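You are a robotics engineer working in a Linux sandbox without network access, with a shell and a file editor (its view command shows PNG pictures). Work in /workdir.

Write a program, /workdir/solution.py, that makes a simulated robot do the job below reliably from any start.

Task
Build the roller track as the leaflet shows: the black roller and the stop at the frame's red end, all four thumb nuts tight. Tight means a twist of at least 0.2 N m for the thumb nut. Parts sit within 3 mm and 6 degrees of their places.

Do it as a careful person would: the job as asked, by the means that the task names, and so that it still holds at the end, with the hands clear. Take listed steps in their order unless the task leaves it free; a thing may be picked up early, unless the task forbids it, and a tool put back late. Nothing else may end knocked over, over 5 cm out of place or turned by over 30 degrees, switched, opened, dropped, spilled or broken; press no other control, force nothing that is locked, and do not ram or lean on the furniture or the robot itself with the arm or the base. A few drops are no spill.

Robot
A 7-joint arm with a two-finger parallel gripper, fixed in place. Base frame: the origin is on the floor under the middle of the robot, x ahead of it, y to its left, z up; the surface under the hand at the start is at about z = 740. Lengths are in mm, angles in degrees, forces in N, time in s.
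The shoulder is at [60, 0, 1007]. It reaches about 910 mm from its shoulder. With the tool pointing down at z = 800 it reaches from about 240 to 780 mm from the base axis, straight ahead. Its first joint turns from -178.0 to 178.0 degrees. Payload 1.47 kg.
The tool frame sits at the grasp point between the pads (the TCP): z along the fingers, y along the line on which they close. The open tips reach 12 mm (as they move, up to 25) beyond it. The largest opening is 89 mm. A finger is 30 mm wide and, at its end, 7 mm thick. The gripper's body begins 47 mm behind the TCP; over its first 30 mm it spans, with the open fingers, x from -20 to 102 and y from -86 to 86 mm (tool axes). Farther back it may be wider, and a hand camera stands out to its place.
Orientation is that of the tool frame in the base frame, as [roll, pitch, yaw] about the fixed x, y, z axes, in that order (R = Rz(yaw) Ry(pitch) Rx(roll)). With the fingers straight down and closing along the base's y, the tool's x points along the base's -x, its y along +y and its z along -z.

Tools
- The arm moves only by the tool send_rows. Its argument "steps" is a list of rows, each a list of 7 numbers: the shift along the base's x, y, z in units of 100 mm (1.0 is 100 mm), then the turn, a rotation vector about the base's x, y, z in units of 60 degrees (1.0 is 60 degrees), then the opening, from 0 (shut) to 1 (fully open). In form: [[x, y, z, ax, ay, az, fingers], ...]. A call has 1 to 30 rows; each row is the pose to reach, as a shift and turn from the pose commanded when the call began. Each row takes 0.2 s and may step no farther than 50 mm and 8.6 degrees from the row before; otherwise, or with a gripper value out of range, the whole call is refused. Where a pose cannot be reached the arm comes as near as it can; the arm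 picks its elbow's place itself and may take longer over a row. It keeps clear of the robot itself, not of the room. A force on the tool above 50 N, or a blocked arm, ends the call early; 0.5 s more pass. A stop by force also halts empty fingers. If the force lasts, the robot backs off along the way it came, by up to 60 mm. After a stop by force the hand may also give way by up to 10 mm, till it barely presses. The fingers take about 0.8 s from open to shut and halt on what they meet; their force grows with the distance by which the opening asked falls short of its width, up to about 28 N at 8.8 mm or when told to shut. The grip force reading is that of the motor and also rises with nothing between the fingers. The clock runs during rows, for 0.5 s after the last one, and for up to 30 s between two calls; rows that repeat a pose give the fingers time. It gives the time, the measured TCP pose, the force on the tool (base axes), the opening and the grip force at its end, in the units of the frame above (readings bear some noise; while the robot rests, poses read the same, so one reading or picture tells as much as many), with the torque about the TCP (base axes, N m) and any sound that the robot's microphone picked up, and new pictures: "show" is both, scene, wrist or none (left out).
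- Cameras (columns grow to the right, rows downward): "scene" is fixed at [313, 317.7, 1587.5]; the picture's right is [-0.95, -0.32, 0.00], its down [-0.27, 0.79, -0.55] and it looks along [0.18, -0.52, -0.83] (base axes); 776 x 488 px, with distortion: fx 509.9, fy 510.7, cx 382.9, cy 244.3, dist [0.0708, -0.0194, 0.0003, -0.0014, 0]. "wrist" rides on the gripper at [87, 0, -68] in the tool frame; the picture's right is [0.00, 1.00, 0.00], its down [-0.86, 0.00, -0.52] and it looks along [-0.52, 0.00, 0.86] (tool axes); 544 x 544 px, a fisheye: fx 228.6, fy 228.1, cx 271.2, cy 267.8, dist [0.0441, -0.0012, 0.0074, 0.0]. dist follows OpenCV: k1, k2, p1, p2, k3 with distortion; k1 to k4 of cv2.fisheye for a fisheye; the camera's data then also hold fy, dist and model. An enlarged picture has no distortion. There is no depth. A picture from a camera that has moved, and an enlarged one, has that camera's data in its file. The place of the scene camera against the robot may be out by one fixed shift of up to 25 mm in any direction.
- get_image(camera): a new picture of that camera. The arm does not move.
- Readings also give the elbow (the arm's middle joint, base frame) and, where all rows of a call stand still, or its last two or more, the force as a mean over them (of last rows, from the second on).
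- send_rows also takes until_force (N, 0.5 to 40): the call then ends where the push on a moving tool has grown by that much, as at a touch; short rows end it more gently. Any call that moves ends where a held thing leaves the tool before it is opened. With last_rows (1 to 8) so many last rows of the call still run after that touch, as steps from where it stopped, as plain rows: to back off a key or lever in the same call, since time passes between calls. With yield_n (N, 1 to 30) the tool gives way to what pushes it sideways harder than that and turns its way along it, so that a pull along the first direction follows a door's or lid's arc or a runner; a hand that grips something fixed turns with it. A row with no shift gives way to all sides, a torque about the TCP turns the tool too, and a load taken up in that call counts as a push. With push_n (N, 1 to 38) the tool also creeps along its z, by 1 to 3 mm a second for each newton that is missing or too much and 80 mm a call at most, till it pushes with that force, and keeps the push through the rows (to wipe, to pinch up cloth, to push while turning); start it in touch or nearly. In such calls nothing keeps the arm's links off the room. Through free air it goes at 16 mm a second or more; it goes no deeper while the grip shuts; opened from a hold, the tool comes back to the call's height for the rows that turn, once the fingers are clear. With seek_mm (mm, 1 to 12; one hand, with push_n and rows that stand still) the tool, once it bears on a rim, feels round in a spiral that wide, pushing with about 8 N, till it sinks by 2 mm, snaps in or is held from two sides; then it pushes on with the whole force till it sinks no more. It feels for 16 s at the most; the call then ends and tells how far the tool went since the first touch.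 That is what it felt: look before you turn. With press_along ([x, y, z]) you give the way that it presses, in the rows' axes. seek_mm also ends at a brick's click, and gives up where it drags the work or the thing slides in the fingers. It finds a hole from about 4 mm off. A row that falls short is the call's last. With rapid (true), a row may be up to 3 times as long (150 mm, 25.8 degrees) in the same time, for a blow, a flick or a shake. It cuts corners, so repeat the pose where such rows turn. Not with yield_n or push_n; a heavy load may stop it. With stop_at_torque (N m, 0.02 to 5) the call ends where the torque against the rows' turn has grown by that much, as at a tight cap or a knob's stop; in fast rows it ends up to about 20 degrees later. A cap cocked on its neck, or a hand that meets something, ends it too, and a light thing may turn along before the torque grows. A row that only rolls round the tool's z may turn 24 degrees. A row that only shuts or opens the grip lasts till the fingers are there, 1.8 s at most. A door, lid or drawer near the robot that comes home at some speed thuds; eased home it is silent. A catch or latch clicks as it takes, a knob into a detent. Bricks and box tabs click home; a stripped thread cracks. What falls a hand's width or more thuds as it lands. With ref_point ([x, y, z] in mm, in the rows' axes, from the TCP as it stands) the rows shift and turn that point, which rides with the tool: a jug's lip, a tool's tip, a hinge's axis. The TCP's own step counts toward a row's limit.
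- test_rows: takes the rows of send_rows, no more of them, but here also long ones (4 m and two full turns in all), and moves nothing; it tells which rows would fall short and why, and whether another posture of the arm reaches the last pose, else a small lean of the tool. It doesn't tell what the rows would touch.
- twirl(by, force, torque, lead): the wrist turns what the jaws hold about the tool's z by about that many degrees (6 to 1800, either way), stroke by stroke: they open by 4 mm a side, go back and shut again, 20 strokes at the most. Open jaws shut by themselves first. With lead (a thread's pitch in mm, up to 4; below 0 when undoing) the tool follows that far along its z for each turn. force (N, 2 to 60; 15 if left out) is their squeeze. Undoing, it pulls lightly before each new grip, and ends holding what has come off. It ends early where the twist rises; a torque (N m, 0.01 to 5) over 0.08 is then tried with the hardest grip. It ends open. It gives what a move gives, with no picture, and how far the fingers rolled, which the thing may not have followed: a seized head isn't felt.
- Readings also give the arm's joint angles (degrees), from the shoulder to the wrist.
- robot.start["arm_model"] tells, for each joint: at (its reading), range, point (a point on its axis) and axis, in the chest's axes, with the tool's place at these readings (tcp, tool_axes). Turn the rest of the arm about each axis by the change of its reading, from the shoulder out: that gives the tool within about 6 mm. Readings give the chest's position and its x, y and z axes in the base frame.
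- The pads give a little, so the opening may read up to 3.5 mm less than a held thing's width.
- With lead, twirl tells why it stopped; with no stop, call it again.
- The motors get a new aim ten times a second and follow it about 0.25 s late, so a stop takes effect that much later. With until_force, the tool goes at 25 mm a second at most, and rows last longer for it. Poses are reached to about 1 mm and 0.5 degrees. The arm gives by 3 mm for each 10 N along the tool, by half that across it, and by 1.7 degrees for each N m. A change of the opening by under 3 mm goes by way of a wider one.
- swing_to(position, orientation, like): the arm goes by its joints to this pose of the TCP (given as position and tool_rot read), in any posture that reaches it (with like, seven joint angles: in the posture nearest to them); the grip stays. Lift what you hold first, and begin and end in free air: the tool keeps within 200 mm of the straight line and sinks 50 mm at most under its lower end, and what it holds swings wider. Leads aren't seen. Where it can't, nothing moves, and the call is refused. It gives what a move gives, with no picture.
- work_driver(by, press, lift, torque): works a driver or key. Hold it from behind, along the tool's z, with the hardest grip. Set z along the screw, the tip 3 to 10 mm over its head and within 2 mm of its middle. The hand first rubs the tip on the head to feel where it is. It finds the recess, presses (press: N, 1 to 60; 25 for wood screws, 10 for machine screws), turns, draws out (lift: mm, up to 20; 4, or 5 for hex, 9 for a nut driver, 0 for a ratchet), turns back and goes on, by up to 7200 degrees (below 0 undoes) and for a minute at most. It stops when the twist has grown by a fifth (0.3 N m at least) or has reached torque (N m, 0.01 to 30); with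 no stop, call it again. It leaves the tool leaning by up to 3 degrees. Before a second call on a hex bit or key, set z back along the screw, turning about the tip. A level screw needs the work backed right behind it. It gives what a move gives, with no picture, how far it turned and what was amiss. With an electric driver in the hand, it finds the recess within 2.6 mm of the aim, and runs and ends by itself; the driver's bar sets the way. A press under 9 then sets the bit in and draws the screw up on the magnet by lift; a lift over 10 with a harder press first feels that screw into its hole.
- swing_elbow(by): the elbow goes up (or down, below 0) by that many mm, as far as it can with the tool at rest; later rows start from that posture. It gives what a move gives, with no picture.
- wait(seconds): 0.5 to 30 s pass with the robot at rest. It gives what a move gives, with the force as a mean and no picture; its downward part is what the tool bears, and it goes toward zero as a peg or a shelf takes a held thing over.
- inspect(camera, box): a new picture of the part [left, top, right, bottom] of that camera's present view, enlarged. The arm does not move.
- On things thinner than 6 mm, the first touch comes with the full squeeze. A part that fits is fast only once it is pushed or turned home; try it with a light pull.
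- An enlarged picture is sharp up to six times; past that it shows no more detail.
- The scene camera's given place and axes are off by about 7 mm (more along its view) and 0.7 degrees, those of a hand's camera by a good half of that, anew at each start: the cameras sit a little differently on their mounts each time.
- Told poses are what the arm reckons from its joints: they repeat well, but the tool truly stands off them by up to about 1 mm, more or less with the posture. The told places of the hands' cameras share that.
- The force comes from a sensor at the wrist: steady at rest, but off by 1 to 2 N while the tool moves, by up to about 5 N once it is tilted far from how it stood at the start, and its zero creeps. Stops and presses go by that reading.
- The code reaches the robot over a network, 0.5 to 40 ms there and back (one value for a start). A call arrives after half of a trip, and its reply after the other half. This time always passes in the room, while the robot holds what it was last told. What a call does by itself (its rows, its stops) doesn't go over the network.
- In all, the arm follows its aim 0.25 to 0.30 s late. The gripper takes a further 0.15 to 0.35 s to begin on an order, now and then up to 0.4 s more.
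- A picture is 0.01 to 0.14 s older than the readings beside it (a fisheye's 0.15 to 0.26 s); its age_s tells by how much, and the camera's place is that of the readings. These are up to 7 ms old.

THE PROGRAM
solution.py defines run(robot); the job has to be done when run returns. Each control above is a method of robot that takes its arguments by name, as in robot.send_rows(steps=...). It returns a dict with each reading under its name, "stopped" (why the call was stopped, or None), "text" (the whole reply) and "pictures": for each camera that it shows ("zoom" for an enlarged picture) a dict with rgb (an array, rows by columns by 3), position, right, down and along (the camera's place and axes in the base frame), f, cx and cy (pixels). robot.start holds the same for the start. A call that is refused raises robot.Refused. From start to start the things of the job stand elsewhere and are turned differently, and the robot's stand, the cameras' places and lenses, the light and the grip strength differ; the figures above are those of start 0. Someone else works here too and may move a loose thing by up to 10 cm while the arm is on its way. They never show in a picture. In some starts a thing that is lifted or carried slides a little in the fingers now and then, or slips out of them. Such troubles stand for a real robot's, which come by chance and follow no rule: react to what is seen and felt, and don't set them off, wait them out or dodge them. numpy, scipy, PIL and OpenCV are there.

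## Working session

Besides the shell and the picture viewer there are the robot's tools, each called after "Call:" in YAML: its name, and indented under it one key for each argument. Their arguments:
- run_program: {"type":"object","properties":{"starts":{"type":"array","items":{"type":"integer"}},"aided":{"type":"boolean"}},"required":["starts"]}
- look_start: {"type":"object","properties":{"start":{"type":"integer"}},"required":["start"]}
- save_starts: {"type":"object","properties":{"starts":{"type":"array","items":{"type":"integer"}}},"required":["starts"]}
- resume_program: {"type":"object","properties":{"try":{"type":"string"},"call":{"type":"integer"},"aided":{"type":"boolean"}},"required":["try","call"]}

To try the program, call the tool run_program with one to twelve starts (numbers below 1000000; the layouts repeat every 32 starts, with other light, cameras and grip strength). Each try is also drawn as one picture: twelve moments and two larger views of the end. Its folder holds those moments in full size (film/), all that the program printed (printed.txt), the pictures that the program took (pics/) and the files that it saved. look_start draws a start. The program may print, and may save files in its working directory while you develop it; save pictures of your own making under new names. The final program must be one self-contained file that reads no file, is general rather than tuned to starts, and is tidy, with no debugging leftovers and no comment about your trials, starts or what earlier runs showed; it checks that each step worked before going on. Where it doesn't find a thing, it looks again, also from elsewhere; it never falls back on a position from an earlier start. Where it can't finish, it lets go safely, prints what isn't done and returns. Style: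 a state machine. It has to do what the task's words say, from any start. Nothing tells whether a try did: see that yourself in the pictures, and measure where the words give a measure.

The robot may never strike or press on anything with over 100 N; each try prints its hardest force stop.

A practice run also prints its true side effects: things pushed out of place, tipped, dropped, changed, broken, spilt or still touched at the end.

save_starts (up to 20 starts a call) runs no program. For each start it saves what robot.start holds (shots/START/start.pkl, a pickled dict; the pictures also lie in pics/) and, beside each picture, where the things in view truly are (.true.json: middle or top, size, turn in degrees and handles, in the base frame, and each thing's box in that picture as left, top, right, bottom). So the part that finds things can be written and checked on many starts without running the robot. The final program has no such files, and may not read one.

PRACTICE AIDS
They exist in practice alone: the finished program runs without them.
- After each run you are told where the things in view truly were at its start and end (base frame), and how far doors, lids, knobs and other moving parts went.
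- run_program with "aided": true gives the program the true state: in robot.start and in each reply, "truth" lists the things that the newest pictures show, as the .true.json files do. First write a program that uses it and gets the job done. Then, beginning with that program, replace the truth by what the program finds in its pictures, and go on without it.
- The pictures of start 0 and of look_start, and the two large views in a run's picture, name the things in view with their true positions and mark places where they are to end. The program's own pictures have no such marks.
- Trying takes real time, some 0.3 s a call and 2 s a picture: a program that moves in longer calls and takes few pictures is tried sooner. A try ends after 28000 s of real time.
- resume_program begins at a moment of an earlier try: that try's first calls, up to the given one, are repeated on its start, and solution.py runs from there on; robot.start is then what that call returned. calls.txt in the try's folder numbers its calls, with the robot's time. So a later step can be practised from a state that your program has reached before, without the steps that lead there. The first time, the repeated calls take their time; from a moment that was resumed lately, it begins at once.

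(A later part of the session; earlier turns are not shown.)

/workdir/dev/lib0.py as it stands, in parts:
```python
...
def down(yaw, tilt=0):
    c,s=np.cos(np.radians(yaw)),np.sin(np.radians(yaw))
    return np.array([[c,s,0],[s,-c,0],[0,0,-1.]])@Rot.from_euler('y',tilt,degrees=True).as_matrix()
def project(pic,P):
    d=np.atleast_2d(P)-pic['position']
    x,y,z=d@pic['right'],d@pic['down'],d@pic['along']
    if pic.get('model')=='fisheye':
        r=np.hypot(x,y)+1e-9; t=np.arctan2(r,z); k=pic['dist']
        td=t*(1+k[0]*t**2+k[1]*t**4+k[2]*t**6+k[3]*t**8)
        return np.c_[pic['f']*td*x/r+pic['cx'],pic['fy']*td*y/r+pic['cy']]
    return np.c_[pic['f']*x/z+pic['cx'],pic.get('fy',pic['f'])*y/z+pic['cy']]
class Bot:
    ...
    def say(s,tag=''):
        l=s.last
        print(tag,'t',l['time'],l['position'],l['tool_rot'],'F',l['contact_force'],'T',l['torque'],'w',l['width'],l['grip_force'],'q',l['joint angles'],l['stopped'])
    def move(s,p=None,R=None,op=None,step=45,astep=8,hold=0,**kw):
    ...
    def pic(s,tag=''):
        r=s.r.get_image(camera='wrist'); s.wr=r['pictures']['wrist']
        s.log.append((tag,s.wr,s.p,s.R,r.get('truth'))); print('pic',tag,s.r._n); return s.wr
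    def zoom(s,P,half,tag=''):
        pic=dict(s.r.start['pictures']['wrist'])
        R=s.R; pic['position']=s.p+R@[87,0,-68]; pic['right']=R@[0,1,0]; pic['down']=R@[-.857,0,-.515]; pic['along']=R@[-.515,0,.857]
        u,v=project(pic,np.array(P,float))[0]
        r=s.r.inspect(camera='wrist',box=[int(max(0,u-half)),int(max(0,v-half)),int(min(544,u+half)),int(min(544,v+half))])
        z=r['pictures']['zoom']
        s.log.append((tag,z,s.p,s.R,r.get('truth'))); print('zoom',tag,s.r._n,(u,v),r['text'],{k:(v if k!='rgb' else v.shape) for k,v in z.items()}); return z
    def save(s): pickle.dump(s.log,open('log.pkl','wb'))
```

```bash
cd /workdir; cut -c1-260 runs/005_start1/printed.txt; cat > dev/mont.py <<'EOF'
import sys
from PIL import Image, ImageDraw
def mont(files,out,cols=3,size=None):
    ims=[Image.open(f).convert('RGB') for f in files]
    if size: ims=[i.resize((size,int(size*i.height/i.width)),Image.LANCZOS) for i in ims]
    w=max(i.width for i in ims);h=max(i.height for i in ims)
    M=Image.new('RGB',(cols*w,-(-len(ims)//cols)*h))
    for k,i in enumerate(ims):
        ImageDraw.Draw(i).text((3,3),files[k].split('/')[-1],fill=(255,0,255))
        M.paste(i,((k%cols)*w,(k//cols)*h))
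    M.save(out)
if __name__=='__main__':
    a=sys.argv[1:]
    cols=3;size=None
    while a[0].startswith('-'):
        if a[0]=='-c': cols=int(a[1])
        if a[0]=='-s': size=int(a[1])
        a=a[2:]
    mont(a[1:],a[0],cols,size)
EOF
ls runs/005_start1/pics/*.png
```

```text
dict_keys(['stopped', 'text', 'taken', 'truth', 'pictures']) taken
 t 1.4 [494.6, -252.0, 951.0] [179.9, -0.1, -179.9] F [0.0, 0.2, 0.6] T [-0.04, -0.01, 0.0] w 88.7 0.1 q [-38.4, 7.2, 8.7, 111.1, -1.2, 62.0, 150.7] None
pic frame 4
zoom frame 5 (np.float64(270.936814963507), np.float64(226.85437148504198)) 1.20 times; it has an f, cx and cy of its own {'position': array([ 408.2, -252. , 1018.9]), 'right': array([-2.e-03,  1.e+00,  4.e-04]), 'down': array([0.8565, 0.0015, 0.5161]), 'along
 t 3.5 [493.4, -380.0, 849.8] [180.0, 0.0, -179.9] F [-0.4, 0.1, 0.3] T [0.0, -0.06, 0.01] w 88.7 0.1 q [-43.7, 27.4, 2.8, 100.1, -1.6, 52.6, 139.8] None
pic frame 7
zoom slots near 8 (np.float64(271.43721774103165), np.float64(167.72736413874273)) 3.00 times; it has an f, cx and cy of its own {'position': array([ 407.2, -380.1,  917.8]), 'right': array([-0.0014,  1.    , -0.0013]), 'down': array([0.8554, 0.0018, 0.518 ]),
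zoom slots far 9 (np.float64(271.05601558547113), np.float64(348.39565669541855)) 5.24 times; it has an f, cx and cy of its own {'position': array([ 407.2, -380.1,  917.8]), 'right': array([-0.0014,  1.    , -0.0014]), 'down': array([0.8554, 0.0019, 0.518 ]), 
 t 5.4 [389.4, -340.4, 828.9] [180.0, 0.0, 180.0] F [0.1, 0.1, -0.4] T [-0.01, 0.02, 0.0] w 88.7 0.1 q [-48.9, 12.3, 3.0, 126.4, -1.0, 41.3, 134.7] None
pic nut 11
zoom nut side 12 (np.float64(270.1239788479064), np.float64(72.00721995623888)) 2.82 times; it has an f, cx and cy of its own {'position': array([ 303.2, -340.5,  896.8]), 'right': array([-1.5e-03,  1.0e+00, -8.0e-04]), 'down': array([0.8554, 0.0016, 0.518 ]),
zoom stud 13 (np.float64(247.3678886058845), np.float64(318.5600071034024)) 5.53 times; it has an f, cx and cy of its own {'position': array([ 303.2, -340.5,  896.8]), 'right': array([-1.4e-03,  1.0e+00, -8.0e-04]), 'down': array([0.8554, 0.0015, 0.5181]), 'al
 t 10.1 [418.8, -99.6, 950.0] [-180.0, -0.2, -83.1] F [-0.1, 0.1, -0.4] T [0.0, -0.02, 0.01] w 88.7 0.0 q [-34.2, -18.5, 17.4, 137.8, 6.1, 60.0, 62.4] None
 t 11.6 [390.3, 50.3, 830.0] [179.9, -0.2, -83.3] F [-0.4, -0.6, 0.0] T [0.08, -0.06, 0.01] w 88.7 0.1 q [-23.4, -14.0, 33.6, 154.8, 12.4, 37.7, 82.8] None
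pic rack 18
zoom roller near end 19 (np.float64(269.49932966296547), np.float64(162.44953877523795)) 2.94 times; it has an f, cx and cy of its own {'position': array([400.9, -35.4, 898.1]), 'right': array([-9.930e-01, -1.178e-01,  7.000e-04]), 'down': array([-0.1008,  0.8
zoom roller far end 20 (np.float64(272.7502573831614), np.float64(345.23773828005466)) 5.29 times; it has an f, cx and cy of its own {'position': array([400.9, -35.4, 898.1]), 'right': array([-9.930e-01, -1.179e-01,  6.000e-04]), 'down': array([-0.1008,  0.851
 t 12.8 [389.9, 51.3, 949.7] [-179.8, 0.0, -83.3] F [0.0, -0.1, -0.5] T [0.0, 0.01, 0.01] w 88.7 0.1 q [-20.9, -29.1, 26.9, 144.3, 14.3, 62.6, 79.6] None
pic rack 22
zoom rack 23 (np.float64(229.1649625754235), np.float64(214.83568720384264)) 0.84 times; it has an f, cx and cy of its own {'position': array([ 400. ,  -35. , 1017.6]), 'right': array([-0.993 , -0.1182, -0.0039]), 'down': array([-0.1033,  0.8504,  0.5159]), 'a
 t 16.1 [420.5, -539.8, 950.9] [179.7, 0.2, -89.8] F [0.6, 0.4, 0.5] T [-0.06, 0.08, 0.0] w 88.7 0.1 q [-53.6, 38.6, -4.2, 65.0, 2.6, 76.8, 32.3] None
pic rails 25
 t 17.6 [500.6, -559.8, 828.8] [179.9, -0.1, -89.9] F [-0.1, 0.5, -0.9] T [-0.08, -0.02, 0.01] w 88.7 0.0 q [-50.3, 63.5, -3.7, 41.8, 3.3, 74.8, 37.1] None
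pic stop 27
zoom stop 28 (np.float64(174.82495843202014), np.float64(105.57900108427742)) 1.03 times; it has an f, cx and cy of its own {'position': array([ 501. , -646.4,  896.6]), 'right': array([-1.    , -0.0028,  0.0013]), 'down': array([-0.0017,  0.8571,  0.5151]), '
zoom stop end 29 (np.float64(308.9018291717732), np.float64(145.3822510710946)) 3.07 times; it has an f, cx and cy of its own {'position': array([ 501. , -646.4,  896.3]), 'right': array([-1.    , -0.0028,  0.0015]), 'down': array([-0.0016,  0.8569,  0.5154]),
 t 23.4 [529.3, -545.8, 800.4] [179.9, 0.0, 0.0] F [0.0, -0.2, -0.3] T [0.03, 0.01, 0.0] w 88.7 0.0 q [-52.5, 69.9, 10.0, 35.2, -9.8, 75.4, -46.5] None
pic rail ends 33
zoom rail ends 34 (np.float64(269.67598861902064), np.float64(253.3441573425927)) 2.36 times; it has an f, cx and cy of its own {'position': array([ 616.3, -546.1,  868.2]), 'right': array([-2.0e-04, -1.0e+00,  1.8e-03]), 'down': array([-0.8562,  0.0011,  0.51
 t 26.3 [529.1, -546.0, 800.2] [-180.0, 0.0, -0.1] F [0.0, 0.3, -0.5] T [-0.05, 0.0, 0.01] w 0.0 19.4 q [-52.5, 69.9, 10.0, 35.1, -9.8, 75.4, -46.5] None
pic shut 36
zoom shut 37 (np.float64(271.2000000000001), np.float64(351.83892201116294)) 2.75 times; it has an f, cx and cy of its own {'position': array([ 616.1, -546.3,  868. ]), 'right': array([-6.0e-04, -1.0e+00,  1.5e-03]), 'down': array([-0.8562,  0.0013,  0.5168]),
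 t 28.9 [529.1, -546.0, 800.2] [-180.0, 0.0, -0.1] F [0.3, 0.2, -0.2] T [-0.02, 0.04, 0.01] w 36.0 0.0 q [-52.5, 69.9, 10.0, 35.1, -9.8, 75.4, -46.5] None
pic 0.4 39
zoom 0.4 40 (np.float64(271.2000000000001), np.float64(351.83892201116294)) 2.05 times; it has an f, cx and cy of its own {'position': array([ 616.1, -546.3,  868. ]), 'right': array([-7.0e-04, -1.0e+00,  1.5e-03]), 'down': array([-0.8562,  0.0013,  0.5168]), 
runs/005_start1/pics/000_scene.png
runs/005_start1/pics/000_wrist.png
runs/005_start1/pics/001_wrist.png
runs/005_start1/pics/003_wrist.png
runs/005_start1/pics/004_zoom.png
runs/005_start1/pics/006_wrist.png
runs/005_start1/pics/007_zoom.png
runs/005_start1/pics/008_zoom.png
runs/005_start1/pics/011_wrist.png
runs/005_start1/pics/012_zoom.png
runs/005_start1/pics/013_zoom.png
runs/005_start1/pics/019_wrist.png
runs/005_start1/pics/020_zoom.png
runs/005_start1/pics/021_zoom.png
runs/005_start1/pics/023_wrist.png
runs/005_start1/pics/024_zoom.png
runs/005_start1/pics/026_wrist.png
runs/005_start1/pics/029_wrist.png
runs/005_start1/pics/030_zoom.png
runs/005_start1/pics/031_zoom.png
runs/005_start1/pics/036_wrist.png
runs/005_start1/pics/037_zoom.png
runs/005_start1/pics/039_wrist.png
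runs/005_start1/pics/040_zoom.png
runs/005_start1/pics/043_wrist.png
runs/005_start1/pics/044_zoom.png
```

```bash
cd /workdir/runs/005_start1/pics; python3 ../../../dev/mont.py ../../../v/a.png 003_wrist.png 004_zoom.png 007_zoom.png 008_zoom.png 012_zoom.png 013_zoom.png;  python3 ../../../dev/mont.py ../../../v/b.png 019_wrist.png 020_zoom.png 021_zoom.png 026_wrist.png 031_zoom.png 037_zoom.png; python3 ../../../dev/mont.py ../../../v/c.png 036_wrist.png 039_wrist.png 040_zoom.png 043_wrist.png 044_zoom.png 030_zoom.png
```

```text
(no output)
```

View /workdir/v/a.png

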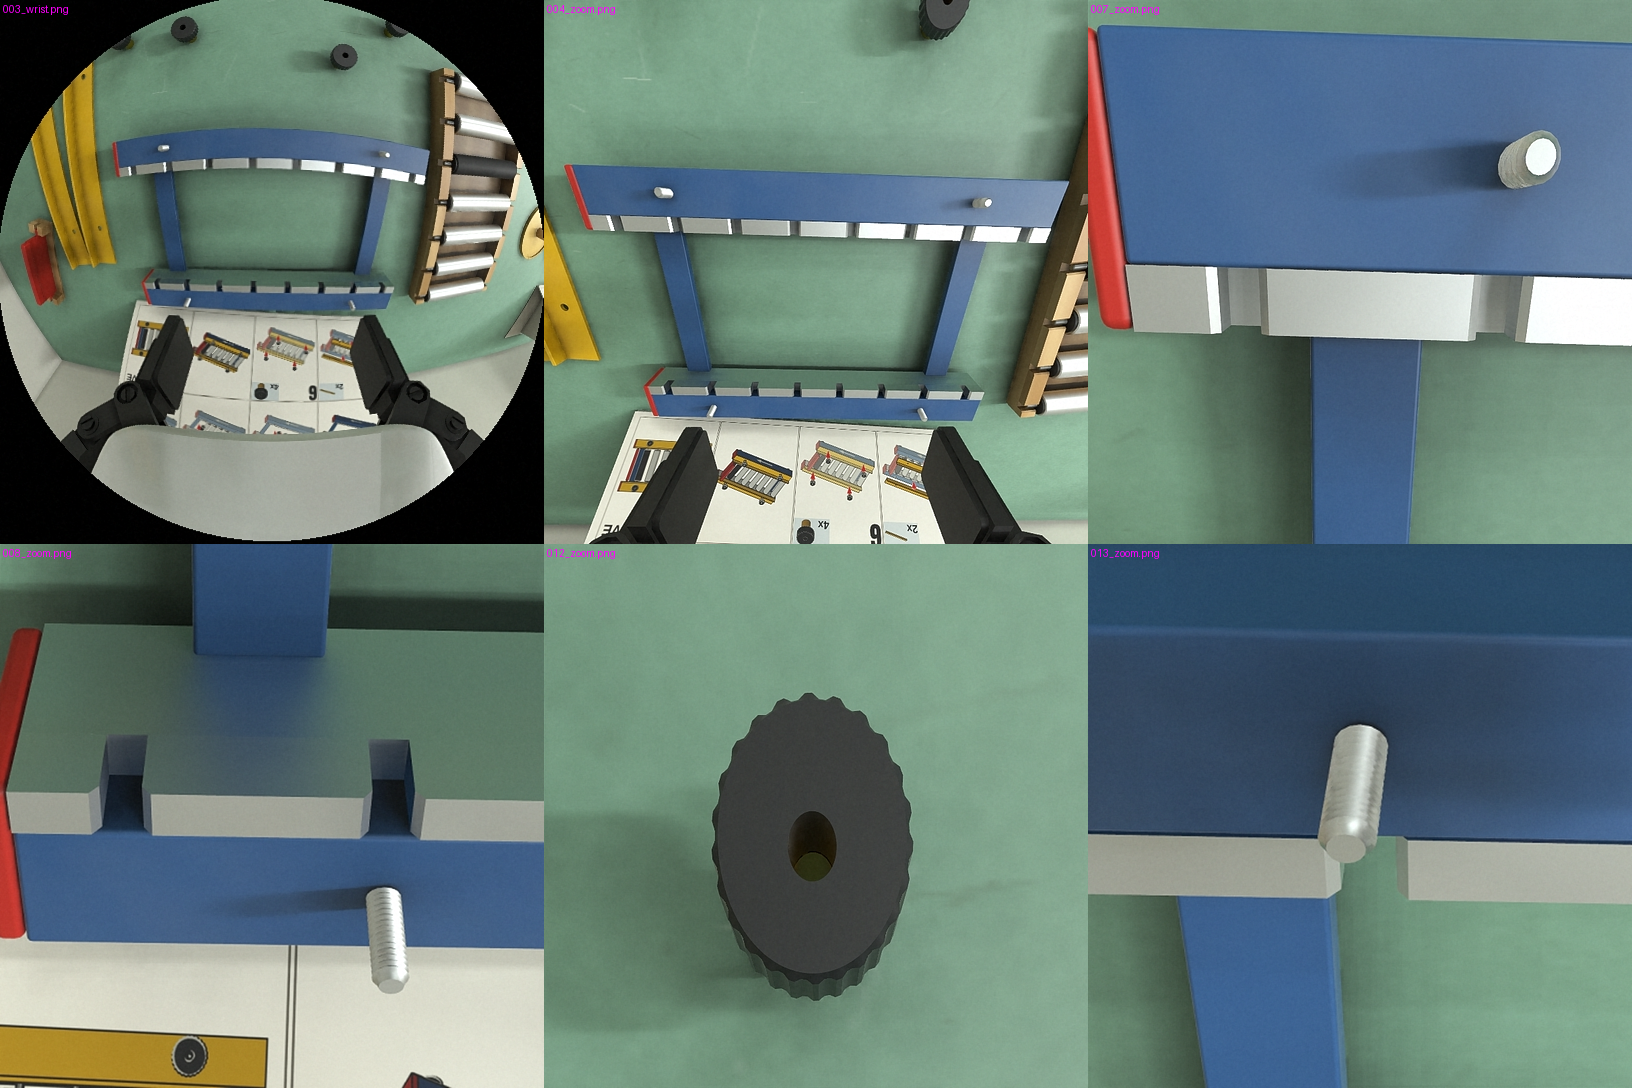

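View /workdir/v/b.png

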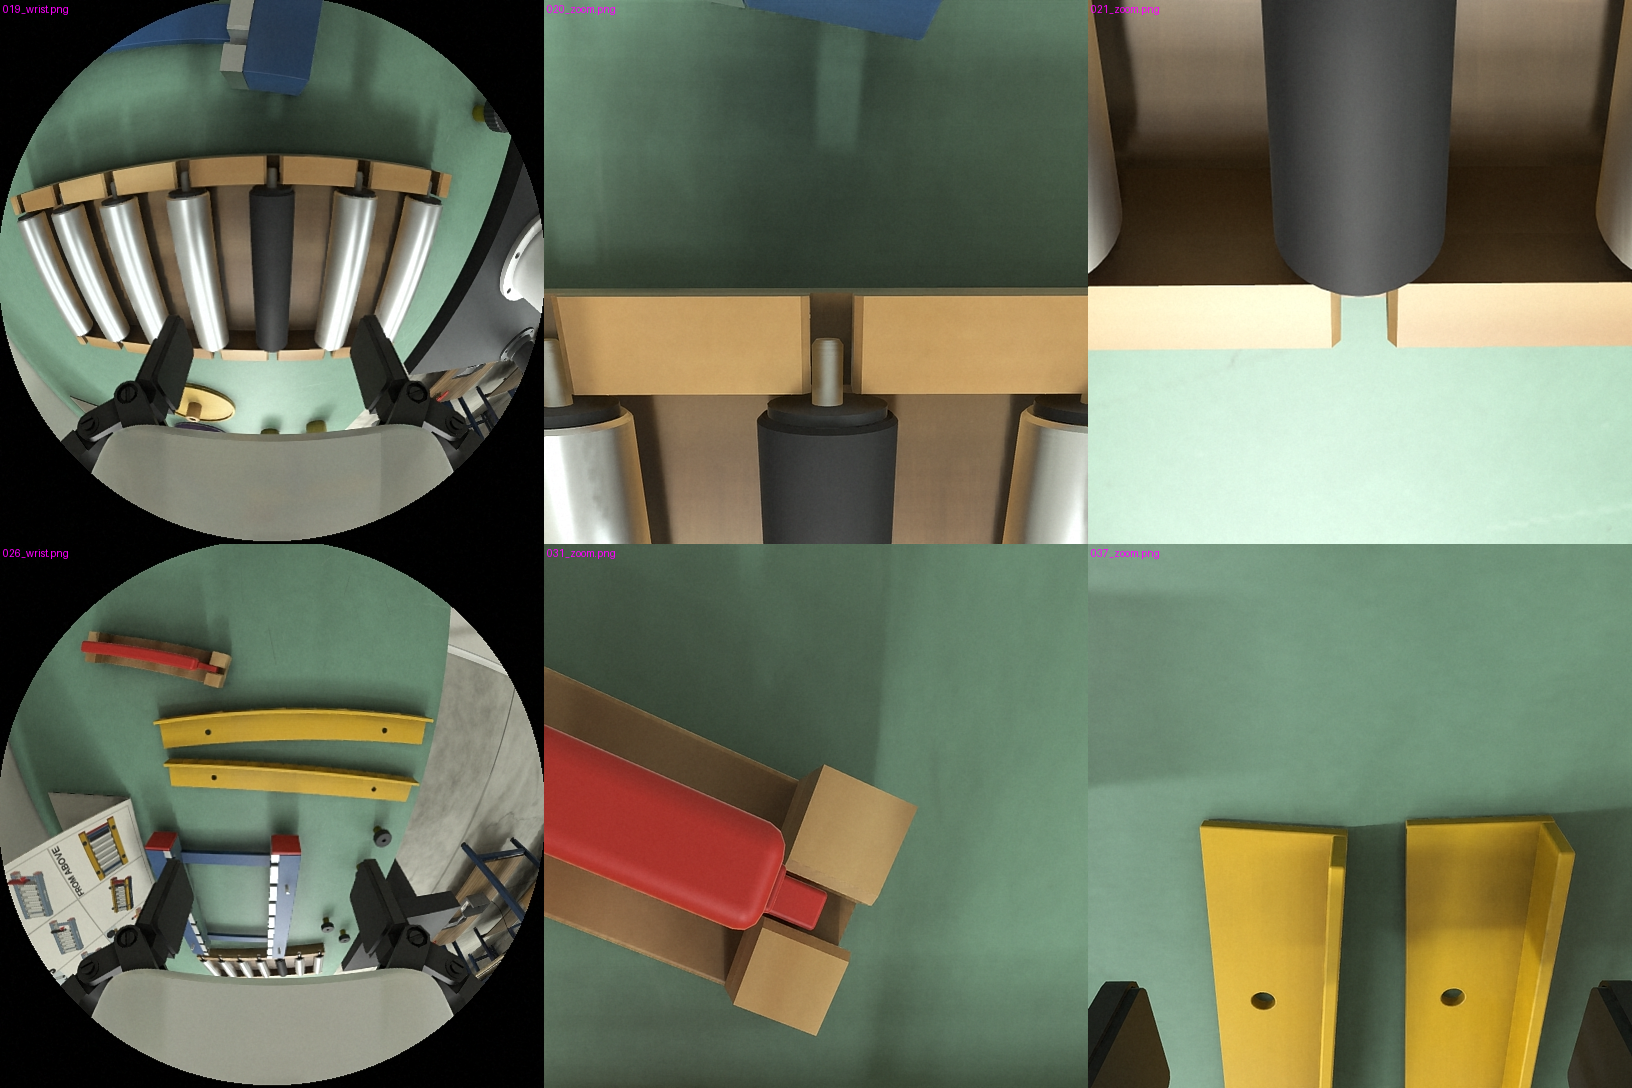

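View /workdir/v/c.png

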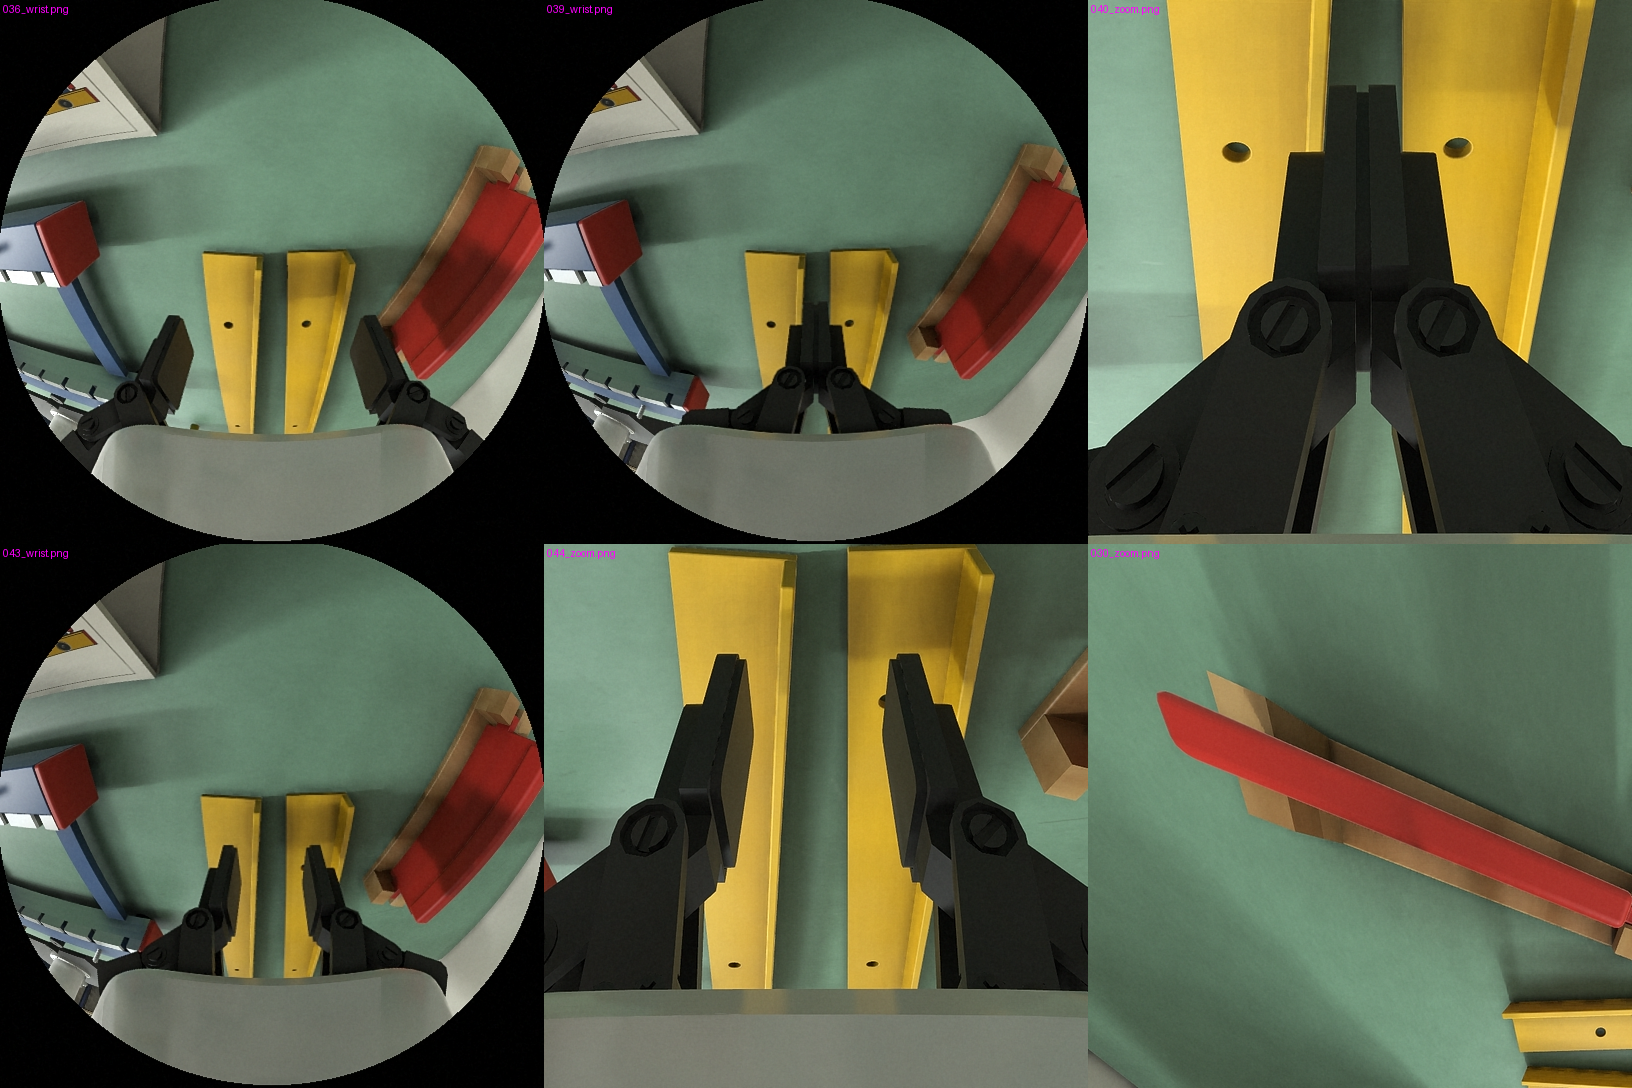

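```bash
cd /workdir; cat > dev/rect.py <<'EOF'
import sys; sys.path.insert(0,'/workdir/dev')
from lib0 import *
from PIL import Image
def rect(pic,O,ex,ey,xr,yr,res=0.25,grid=10):
    xs=np.arange(xr[0],xr[1],res); ys=np.arange(yr[1],yr[0],-res)
    X,Y=np.meshgrid(xs,ys)
    P=np.array(O)+X[...,None]*np.array(ex)+Y[...,None]*np.array(ey)
    uv=project(pic,P.reshape(-1,3)).reshape(*X.shape,2).astype(np.float32)
    im=cv2.remap(pic['rgb'],uv[...,0],uv[...,1],cv2.INTER_CUBIC).copy()
    if grid:
        for x in np.arange(np.ceil(xr[0]/grid)*grid,xr[1],grid):
            u=int(round((x-xr[0])/res)); im[::4,min(u,im.shape[1]-1)]=(255,0,255); cv2.putText(im,'%g'%x,(u+1,10),0,.35,(255,255,0))
        for y in np.arange(np.ceil(yr[0]/grid)*grid,yr[1],grid):
            v=int(round((yr[1]-y)/res)); im[min(v,im.shape[0]-1),::4]=(255,0,255); cv2.putText(im,'%g'%y,(1,v-1),0,.35,(255,255,0))
    return im
def ax(yaw):
    a=np.radians(yaw); return np.array([np.cos(a),np.sin(a),0]),np.array([-np.sin(a),np.cos(a),0])
EOF
python3 -c "
import sys; sys.path.insert(0,'dev')
from rect import *
L=pickle.load(open('runs/005_start1/log.pkl','rb'))
for i,l in enumerate(L): print(i,l[0],l[1].get('model'),l[1]['f'])
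ex,ey=ax(-92)
Image.fromarray(rect(L[1][1],[494,-252,790],ex,ey,(-190,190),(-125,125),.22)).save('v/a.png')
"
```

```text
0 frame fisheye 228.6
1 frame None 275.3
2 frame fisheye 228.6
3 slots near None 686.9
4 slots far None 1197.2
5 nut fisheye 228.6
6 nut side None 644.9
7 stud None 1265.2
8 rack fisheye 228.6
9 roller near end None 671.1
10 roller far end None 1208.5
11 rack fisheye 228.6
12 rack None 193.0
13 rails fisheye 228.6
14 stop fisheye 228.6
15 stop None 235.2
16 stop end None 701.5
17 rail ends fisheye 228.6
18 rail ends None 540.5
19 shut fisheye 228.6
20 shut None 628.0
21 0.4 fisheye 228.6
22 0.4 None 468.2
```

View /workdir/v/a.png

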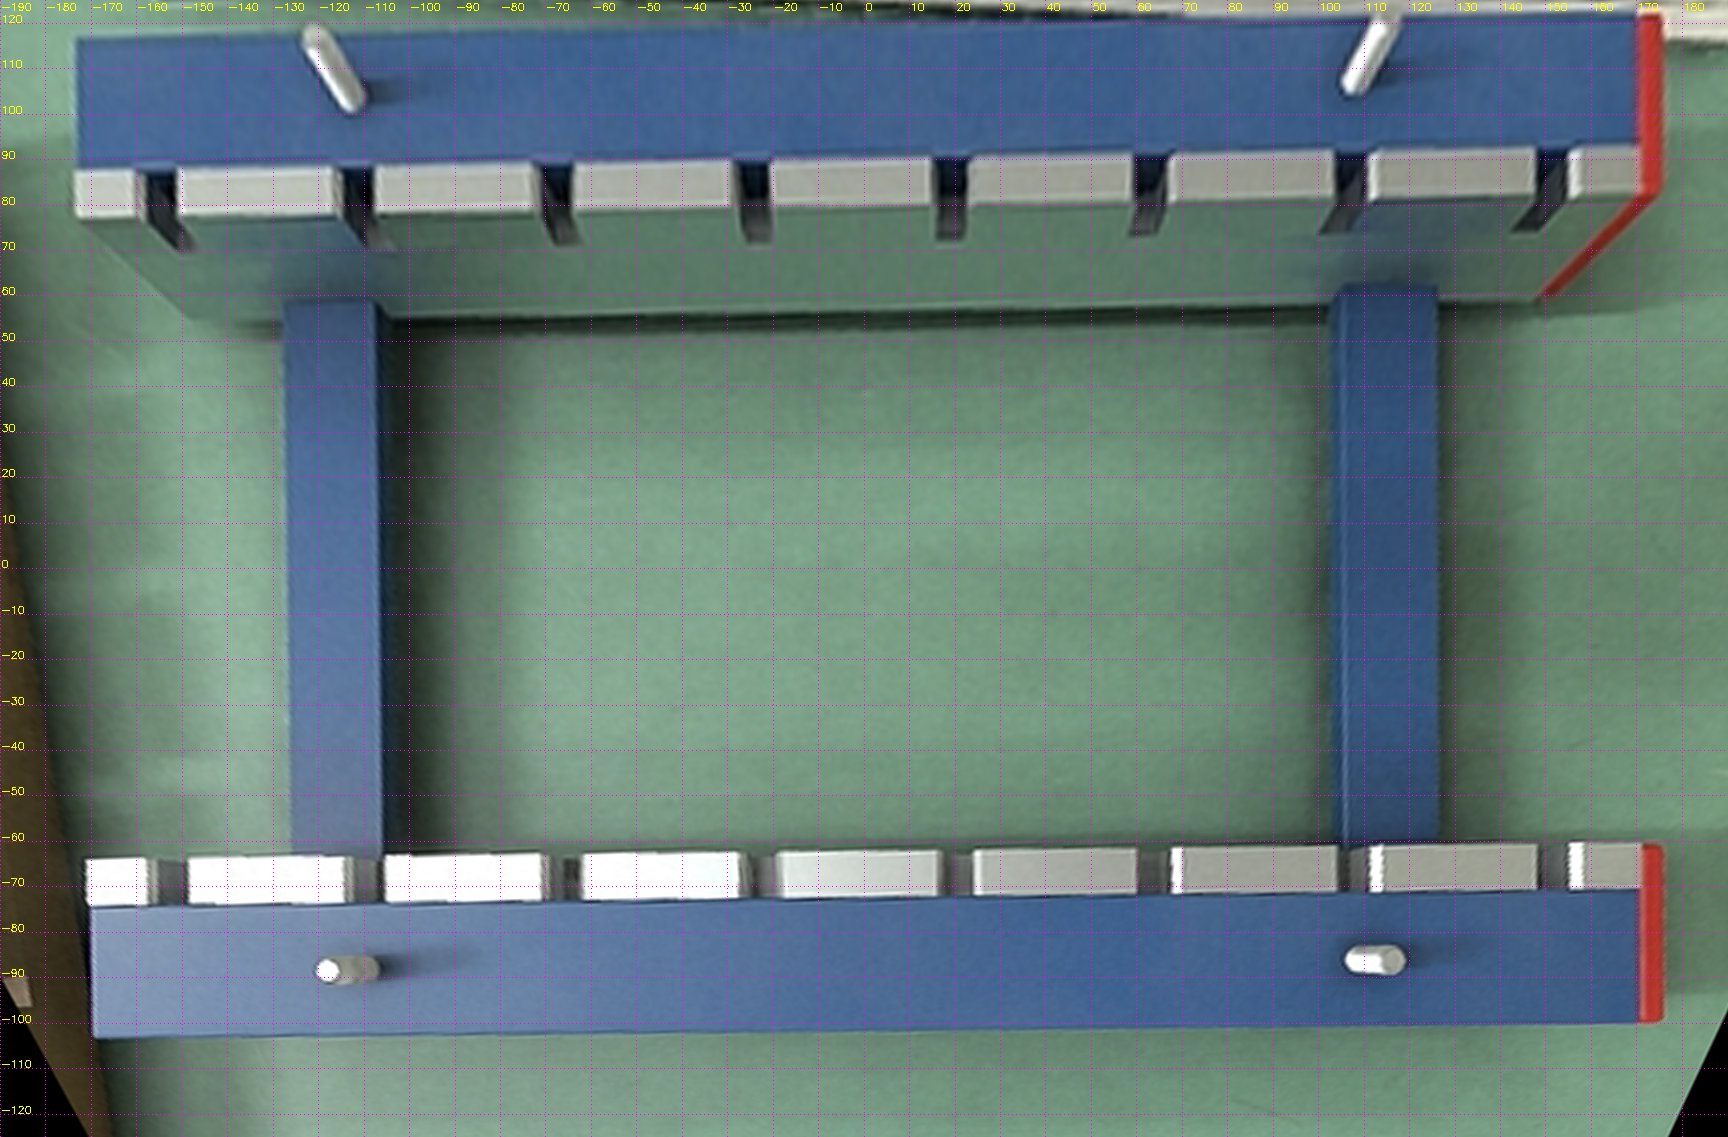

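```bash
cd /workdir; cat > dev/truth.py <<'EOF'
import json
def truth(s):
    T={}
    for c in ['scene','wrist']:
        for x in json.load(open(f'/workdir/shots/{s}/pics/000_{c}.true.json'))['things']: T[(x['name'],tuple(x['centre']))]=x
    D={}
    for k,x in T.items(): D.setdefault(k[0],[]).append(x)
    return D
EOF
python3 -c "
import sys; sys.path.insert(0,'dev')
from rect import *
from truth import truth
d=pickle.load(open('shots/0/start.pkl','rb'));m=d['arm_model'];P=np.array(m['point']);
print(np.linalg.norm(P[3]-P[1]),np.linalg.norm(P[4]-P[3]),P[6]-P[4],np.array(m['tcp'])-P[4])
S=np.array([60,0,1007.])
def need(p,z):
    c=p-246.8*z-S; a=c@z; r=np.sqrt(c@c-a*a); return np.hypot(a,r-76)
for s in range(32):
    D=truth(s); st=D['end stop'][0]; n,a=ax(st['yaw']); c=np.array(st['centre'],float); c[2]=800
    if a@(c-S)<0: a=-a
    if n@(c-S)<0: n=-n
    out=[]
    for off in (0,30,55):
      for phi in (0,10,20):
        best=None
        for th in range(0,75):
            z=np.array([0,0,-1.])*np.cos(np.radians(th))+a*np.sin(np.radians(th)); z=z*np.cos(np.radians(phi))+n*np.sin(np.radians(phi))
            v=need(c-a*off,z)
            if v<644: best='%3d'%th;break
            if best is None or v<bv: best='!%d'%v;bv=v
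        out.append('%4s'%best)
      out.append('|')
    rl=[ '%d'%need(np.array([*r['centre'][:2],770.]),np.array([0,0,-1.])) for r in D['guide rail']]
    f=D['track frame'][0]; ex,ey=ax(f['yaw']); fc=np.array([*f['centre'][:2],830.])
    sd=max(need(fc+ex*110*i+ey*96*j,np.array([0,0,-1.])) for i in(1,-1) for j in (1,-1))
    ro=max(need(np.array([*r['centre'][:2],780.]),np.array([0,0,-1.])) for r in D['steel roller'])
    print('%2d'%s,'along %4d perp %4d'%(a@(c-S),n@(c-S)),' '.join(out),'rails',rl,'stud %d roller %d'%(sd,ro), 'nutmin',int(min(np.hypot(x['centre'][0]-60,x['centre'][1]) for x in D['thumb nut'])))
"
```

```text
297.6968256464956 351.0944744652072 [ 64.1 -40.8 -97. ] [  64.1  -40.7 -246.8]
 0 along  611 perp  552   42   29   20 |   32   20   11 |   24   13    4 | rails ['570', '630'] stud 549 roller 535 nutmin 262
 1 along  681 perp  473   39   29   23 |   29   20   14 |   21   13    7 | rails ['525', '588'] stud 568 roller 469 nutmin 212
 2 along  366 perp  716 !663   31    8 | !656   22    0 | !652   15    0 | rails ['565', '589'] stud 552 roller 504 nutmin 307
 3 along  438 perp  760 !724 !691 !665 | !716 !681 !654 | !709 !674 !646 | rails ['617', '717'] stud 671 roller 567 nutmin 397
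 4 along   30 perp  841 !766 !724 !685 | !766 !724 !685 | !767 !724 !686 | rails ['614', '671'] stud 637 roller 544 nutmin 353
 5 along  468 perp  550    2    0    0 |    0    0    0 |    0    0    0 | rails ['549', '569'] stud 563 roller 514 nutmin 274
 6 along  763 perp  400   54   44   39 |   38   31   26 |   29   23   18 | rails ['598', '649'] stud 660 roller 653 nutmin 385
 7 along  387 perp  619    6    0    0 |    0    0    0 |    0    0    0 | rails ['493', '565'] stud 532 roller 488 nutmin 237
 8 along  555 perp  601   46   28   17 |   34   19    8 |   27   12    1 | rails ['562', '612'] stud 586 roller 576 nutmin 261
 9 along  665 perp  499   42   31   23 |   31   21   14 |   23   14    7 | rails ['575', '636'] stud 632 roller 669 nutmin 343
10 along   35 perp  846 !771 !729 !690 | !771 !729 !690 | !771 !729 !690 | rails ['644', '691'] stud 591 roller 454 nutmin 317
11 along  500 perp  634   45   24   11 |   34   16    3 |   26    9    0 | rails ['750', '647'] stud 679 roller 554 nutmin 331
12 along  525 perp  611   39   23   11 |   30   14    3 |   23    8    0 | rails ['503', '553'] stud 540 roller 524 nutmin 255
13 along  322 perp  764 !702 !664   32 | !697 !659   21 | !694 !656   13 | rails ['620', '658'] stud 643 roller 515 nutmin 326
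14 along  647 perp  539   54   38   28 |   39   27   18 |   30   19   11 | rails ['580', '621'] stud 559 roller 505 nutmin 289
15 along  485 perp  510    0    0    0 |    0    0    0 |    0    0    0 | rails ['608', '600'] stud 631 roller 563 nutmin 316
16 along  283 perp  685   16    0    0 |    9    0    0 |    4    0    0 | rails ['538', '595'] stud 570 roller 523 nutmin 278
17 along  770 perp  259   26   22   20 |   17   14   12 |   11    8    5 | rails ['571', '645'] stud 659 roller 617 nutmin 328
18 along  483 perp  499    0    0    0 |    0    0    0 |    0    0    0 | rails ['652', '422'] stud 557 roller 614 nutmin 278
19 along  379 perp  756 !704 !669   49 | !698 !662   33 | !694 !657   23 | rails ['619', '676'] stud 673 roller 534 nutmin 384
20 along  402 perp  740 !696 !661   40 | !688 !653   27 | !683 !647   18 | rails ['607', '672'] stud 669 roller 674 nutmin 393
21 along  151 perp  793 !717 !676   16 | !717 !675    7 | !717 !675    0 | rails ['621', '655'] stud 672 roller 696 nutmin 385
22 along  387 perp  662   27    6    0 |   19    0    0 |   13    0    0 | rails ['574', '600'] stud 620 roller 592 nutmin 321
23 along  303 perp  773 !708 !670   37 | !704 !665   25 | !702 !662   17 | rails ['688', '708'] stud 737 roller 586 nutmin 431
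24 along  628 perp  577 !650   47   35 |   51   33   23 |   39   25   15 | rails ['565', '630'] stud 628 roller 530 nutmin 349
25 along  373 perp  622    4    0    0 |    0    0    0 |    0    0    0 | rails ['581', '600'] stud 631 roller 578 nutmin 325
26 along  253 perp  730 !659   12    0 | !657    4    0 | !655    0    0 | rails ['591', '630'] stud 602 roller 503 nutmin 315
27 along  580 perp  529   24   13    5 |   16    6    0 |   10    0    0 | rails ['578', '636'] stud 675 roller 671 nutmin 402
28 along  703 perp  366   21   16   12 |   14    8    4 |    8    2    0 | rails ['608', '636'] stud 643 roller 660 nutmin 380
29 along  297 perp  804 !737 !699 !667 | !734 !695 !661 | !731 !692 !658 | rails ['609', '673'] stud 675 roller 675 nutmin 380
30 along  401 perp  679   45   18    1 |   34   10    0 |   27    4    0 | rails ['496', '557'] stud 538 roller 518 nutmin 228
31 along  325 perp  737 !675   41    9 | !671   30    1 | !668   23    0 | rails ['596', '639'] stud 624 roller 671 nutmin 355
```

```bash
cd /workdir; cat dev/lib0.py > solution.py; cat >> solution.py <<'EOF'
def ax(yaw):
    a=np.radians(yaw); return np.array([np.cos(a),np.sin(a),0]),np.array([-np.sin(a),np.cos(a),0])
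def tr(b,names):
    r=b.r.get_image(camera='scene')
    for t in r['truth']:
        if t['name'] in names: print('   ',t['name'],t['centre'],t['yaw'],t['tilt'])
def run(robot):
    b=Bot(robot); b.say()
    print(robot.start['arm_model'])
    # tip length
    b.move([400,-300,950],down(180)); b.move([513,-172,900],down(-102)); b.say()
    for op in (0,0.2,0.35,0.5,1):
        b.move([513,-172,800],op=op,hold=5); b.move([513,-172,772]); 
        b.move([513,-172,740],until_force=4,step=2); b.say('touch %g'%op)
    b.move([513,-172,900])
    ex,ey=ax(78); c=np.array([513,-172,0.])
    g=c+ey*91
    b.move(g+[0,0,850],op=0.7); b.move(g+[0,0,785]); b.move(op=0,hold=6); b.say('grip frame'); b.pic('frame grip')
    b.move(b.p+ey*20,step=3,until_force=25); b.say('drag')
    b.move(b.p+ey*36,step=3,until_force=25); b.say('drag')
    b.move(b.p+[0,0,8],step=1,until_force=25,hold=3); b.say('lift')
    b.move(b.p-[0,0,8],step=1,hold=3); b.say('down')
    b.move(op=0.7,hold=5); b.move(b.p+[0,0,130]); tr(b,['track frame'])
    # stop
    n,a=ax(-86); c=np.array([490,-591,0.]); g=c-a*20
    b.move(g+[0,0,880],down(-45)); b.move(g+[0,0,880],down(4),op=0.5); b.say(); b.move(g+[0,0,800]); b.move(op=0,hold=6); b.say('grip stop'); b.pic('stop grip'); b.zoom(c+a*70+[0,0,780],80,'stop')
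    b.move(b.p-a*65,step=3,until_force=15); b.say('drag'); tr(b,['end stop','stop holder'])
    b.move(b.p+[0,0,60],step=10,hold=3); b.say('lift'); b.pic('stop lifted')
    r=robot.wait(seconds=1); print(r['text'])
    b.move([400,-420,950],down(4)); b.move([350,-100,1000],down(60)); b.say(); 
    r=robot.get_image(camera='scene'); p=r['pictures']['scene']; u,v=project(p,b.p-[0,0,25])[0]
    robot.inspect(camera='scene',box=[int(u-65),int(v-41),int(u+65),int(v+41)])
    b.move([350,-100,1000],down(10)); b.say(); 
    robot.inspect(camera='scene',box=[int(u-65),int(v-41),int(u+65),int(v+41)])
    b.move([350,-100,1000],down(100)); b.say(); 
    robot.inspect(camera='scene',box=[int(u-65),int(v-41),int(u+65),int(v+41)])
    b.save()
EOF
```

```text
(no output)
```

Call:
run_program:
  starts: [7]
  aided: true

```text
start 7: the program ran to its end; ended at 76 s after 48 calls; force stops 0; side effects: track stop is still touched; picture: runs/006_start7/film.png
truly, at the start (base frame, mm): track frame middle [513.0, -172.0, 773.0], turned 78.0 degrees; steel roller middle [301.0, 202.0, 763.0], turned -14.0 degrees; steel roller middle [352.0, 189.0, 763.0], turned -14.0 degrees; steel roller middle [455.0, 165.0, 763.0], turned -14.0 degrees; steel roller middle [507.0, 152.0, 763.0], turned -14.0 degrees; steel roller middle [558.0, 140.0, 763.0], turned -14.0 degrees; steel roller middle [610.0, 127.0, 763.0], turned -14.0 degrees; brake roller middle [404.0, 177.0, 763.0], turned -14.0 degrees; end stop middle [490.0, -591.0, 774.0], turned -86.0 degrees; guide rail middle [434.0, -429.0, 750.0], turned 0.0 degrees; guide rail middle [477.0, -488.0, 750.0], turned -1.0 degrees; thumb nut middle [292.0, -49.0, 755.0], turned 43.0 degrees; thumb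 nut middle [289.0, -115.0, 755.0], turned 87.0 degrees; thumb nut middle [317.0, -166.0, 755.0], turned -31.0 degrees; thumb nut middle [329.0, -232.0, 755.0], turned -20.0 degrees; stop holder middle [490.0, -591.0, 753.0], turned -86.0 degrees
truly, at the end (base frame, mm): track frame middle [459.0, -160.0, 773.0], turned 78.0 degrees; steel roller middle [301.0, 202.0, 763.0], turned -14.0 degrees; steel roller middle [352.0, 189.0, 763.0], turned -14.0 degrees; steel roller middle [455.0, 165.0, 763.0], turned -14.0 degrees; steel roller middle [507.0, 152.0, 763.0], turned -14.0 degrees; steel roller middle [558.0, 140.0, 763.0], turned -14.0 degrees; steel roller middle [610.0, 127.0, 763.0], turned -14.0 degrees; brake roller middle [404.0, 177.0, 763.0], turned -14.0 degrees; end stop middle [347.0, -80.0, 973.0], turned 10.0 degrees; guide rail middle [434.0, -429.0, 750.0], turned 0.0 degrees; guide rail middle [477.0, -488.0, 750.0], turned -1.0 degrees; thumb nut middle [292.0, -49.0, 755.0], turned 43.0 degrees; thumb nut middle [289.0, -115.0, 755.0], turned 87.0 degrees; thumb nut middle [317.0, -166.0, 755.0], turned -31.0 degrees; thumb nut middle [318.0, -229.0, 755.0], turned -26.0 degrees; roller rack middle [455.0, 165.0, 755.0], turned -14.0 degrees
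4, -0.1, -101.6] F [10.7, -2.3, 0.1] T [-0.15, -0.35, -0.02] w 40.0 27.9 q [-37.2, -1.9, 13.2, 154.6, 1.0, 26.7, 76.7] None
lift t 40.7 [370.9, -140.1, 788.4] [179.8, 0.1, -101.8] F [5.4, -1.7, -13.9] T [-0.17, -0.02, -0.07] w 40.0 27.7 q [-37.1, -3.0, 13.1, 155.1, 1.5, 28.1, 76.4] None
down t 43.5 [370.6, -140.2, 787.2] [179.8, 0.2, -101.8] F [-0.7, 3.3, 3.3] T [0.16, -0.13, 0.06] w 40.0 28.1 q [-37.1, -2.7, 13.0, 155.1, 1.6, 27.8, 76.2] None
    track frame [459.0, -160.0, 773.0] 78.0 0
 t 52.8 [467.9, -587.3, 879.1] [179.9, -0.3, -24.5] F [-0.2, 0.0, 0.2] T [0.01, -0.03, 0.0] w 44.8 0.1 q [-56.2, 69.2, 4.6, 23.1, -4.2, 87.5, -29.9] None
grip stop t 56.7 [470.2, -592.4, 800.5] [179.9, -0.3, -24.5] F [-0.2, -0.4, 0.9] T [0.03, -0.01, -0.03] w 12.2 27.6 q [-55.5, 69.2, 0.6, 36.0, -0.5, 74.5, -30.6] None
pic stop grip 35
zoom stop 36 (np.float64(163.49368493059413), np.float64(170.74318467946136)) 1.98 times; it has an f, cx and cy of its own {'position': array([ 548.1, -628.3,  868.9]), 'right': array([-0.4164, -0.9092,  0.0025]), 'down': array([-0.7801,  0.3586,  0.5127]), 'along': array([-0.467 ,  0.2115, -0.8586]), 'f': 452.8, 'cx': 600.1, 'cy': 573.8, 'age_s': 0.226, 'rgb': (544, 544, 3)}
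drag t 61.6 [405.2, -596.4, 800.4] [180.0, -0.3, -24.5] F [1.3, -0.2, 3.3] T [0.06, 0.0, 0.01] w 11.5 28.1 q [-60.2, 55.4, 0.3, 61.0, -0.2, 63.3, -35.4] None
    end stop [424.0, -605.0, 774.0] -115.0 0
    stop holder [427.0, -605.0, 753.0] -115.0 0
lift t 64.0 [405.0, -596.7, 860.1] [179.9, -0.3, -24.5] F [-0.2, -0.2, -0.6] T [0.04, -0.02, 0.0] w 11.5 28.0 q [-60.1, 52.0, 0.1, 57.3, 0.0, 70.5, -35.5] None
pic stop lifted 40
time: 65.5
position: [405.0, -596.6, 860.0]
tool_rot: [179.9, -0.3, -24.5]
contact_force: [0.0, -0.1, -0.8]
mean force: [-0.11, -0.16, -0.71]
torque: [0.03, 0.0, 0.0]
width: 11.5
grip_force: 28.0
joint angles: [-60.1, 52.0, 0.1, 57.3, 0.0, 70.5, -35.5]
elbow: [191.0, -228.2, 1145.9]
chest position: [-0.1, -0.0, 1007.0]
chest axes: [[1.0, 0.0, 0.0], [0.0, 1.0, 0.0], [0.0, 0.0, 1.0]]
 t 70.0 [351.8, -101.2, 1000.3] [179.6, 0.0, 60.2] F [0.3, -0.5, -0.5] T [0.05, 0.03, -0.01] w 11.5 28.0 q [-39.3, -35.3, 16.4, 141.6, 9.8, 72.3, -88.9] None
 t 72.8 [348.5, -99.0, 1000.3] [-179.9, -0.1, 10.0] F [0.0, 0.0, -0.6] T [0.01, 0.01, 0.0] w 11.5 28.4 q [-50.2, -38.1, 24.8, 141.5, 15.7, 74.5, -44.4] None
 t 75.7 [350.6, -100.1, 1000.0] [-179.8, 0.2, 100.0] F [0.2, -0.3, -0.3] T [0.03, 0.02, 0.0] w 11.5 27.8 q [-29.0, -33.9, 8.3, 141.7, 4.6, 72.1, -123.5] None
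```

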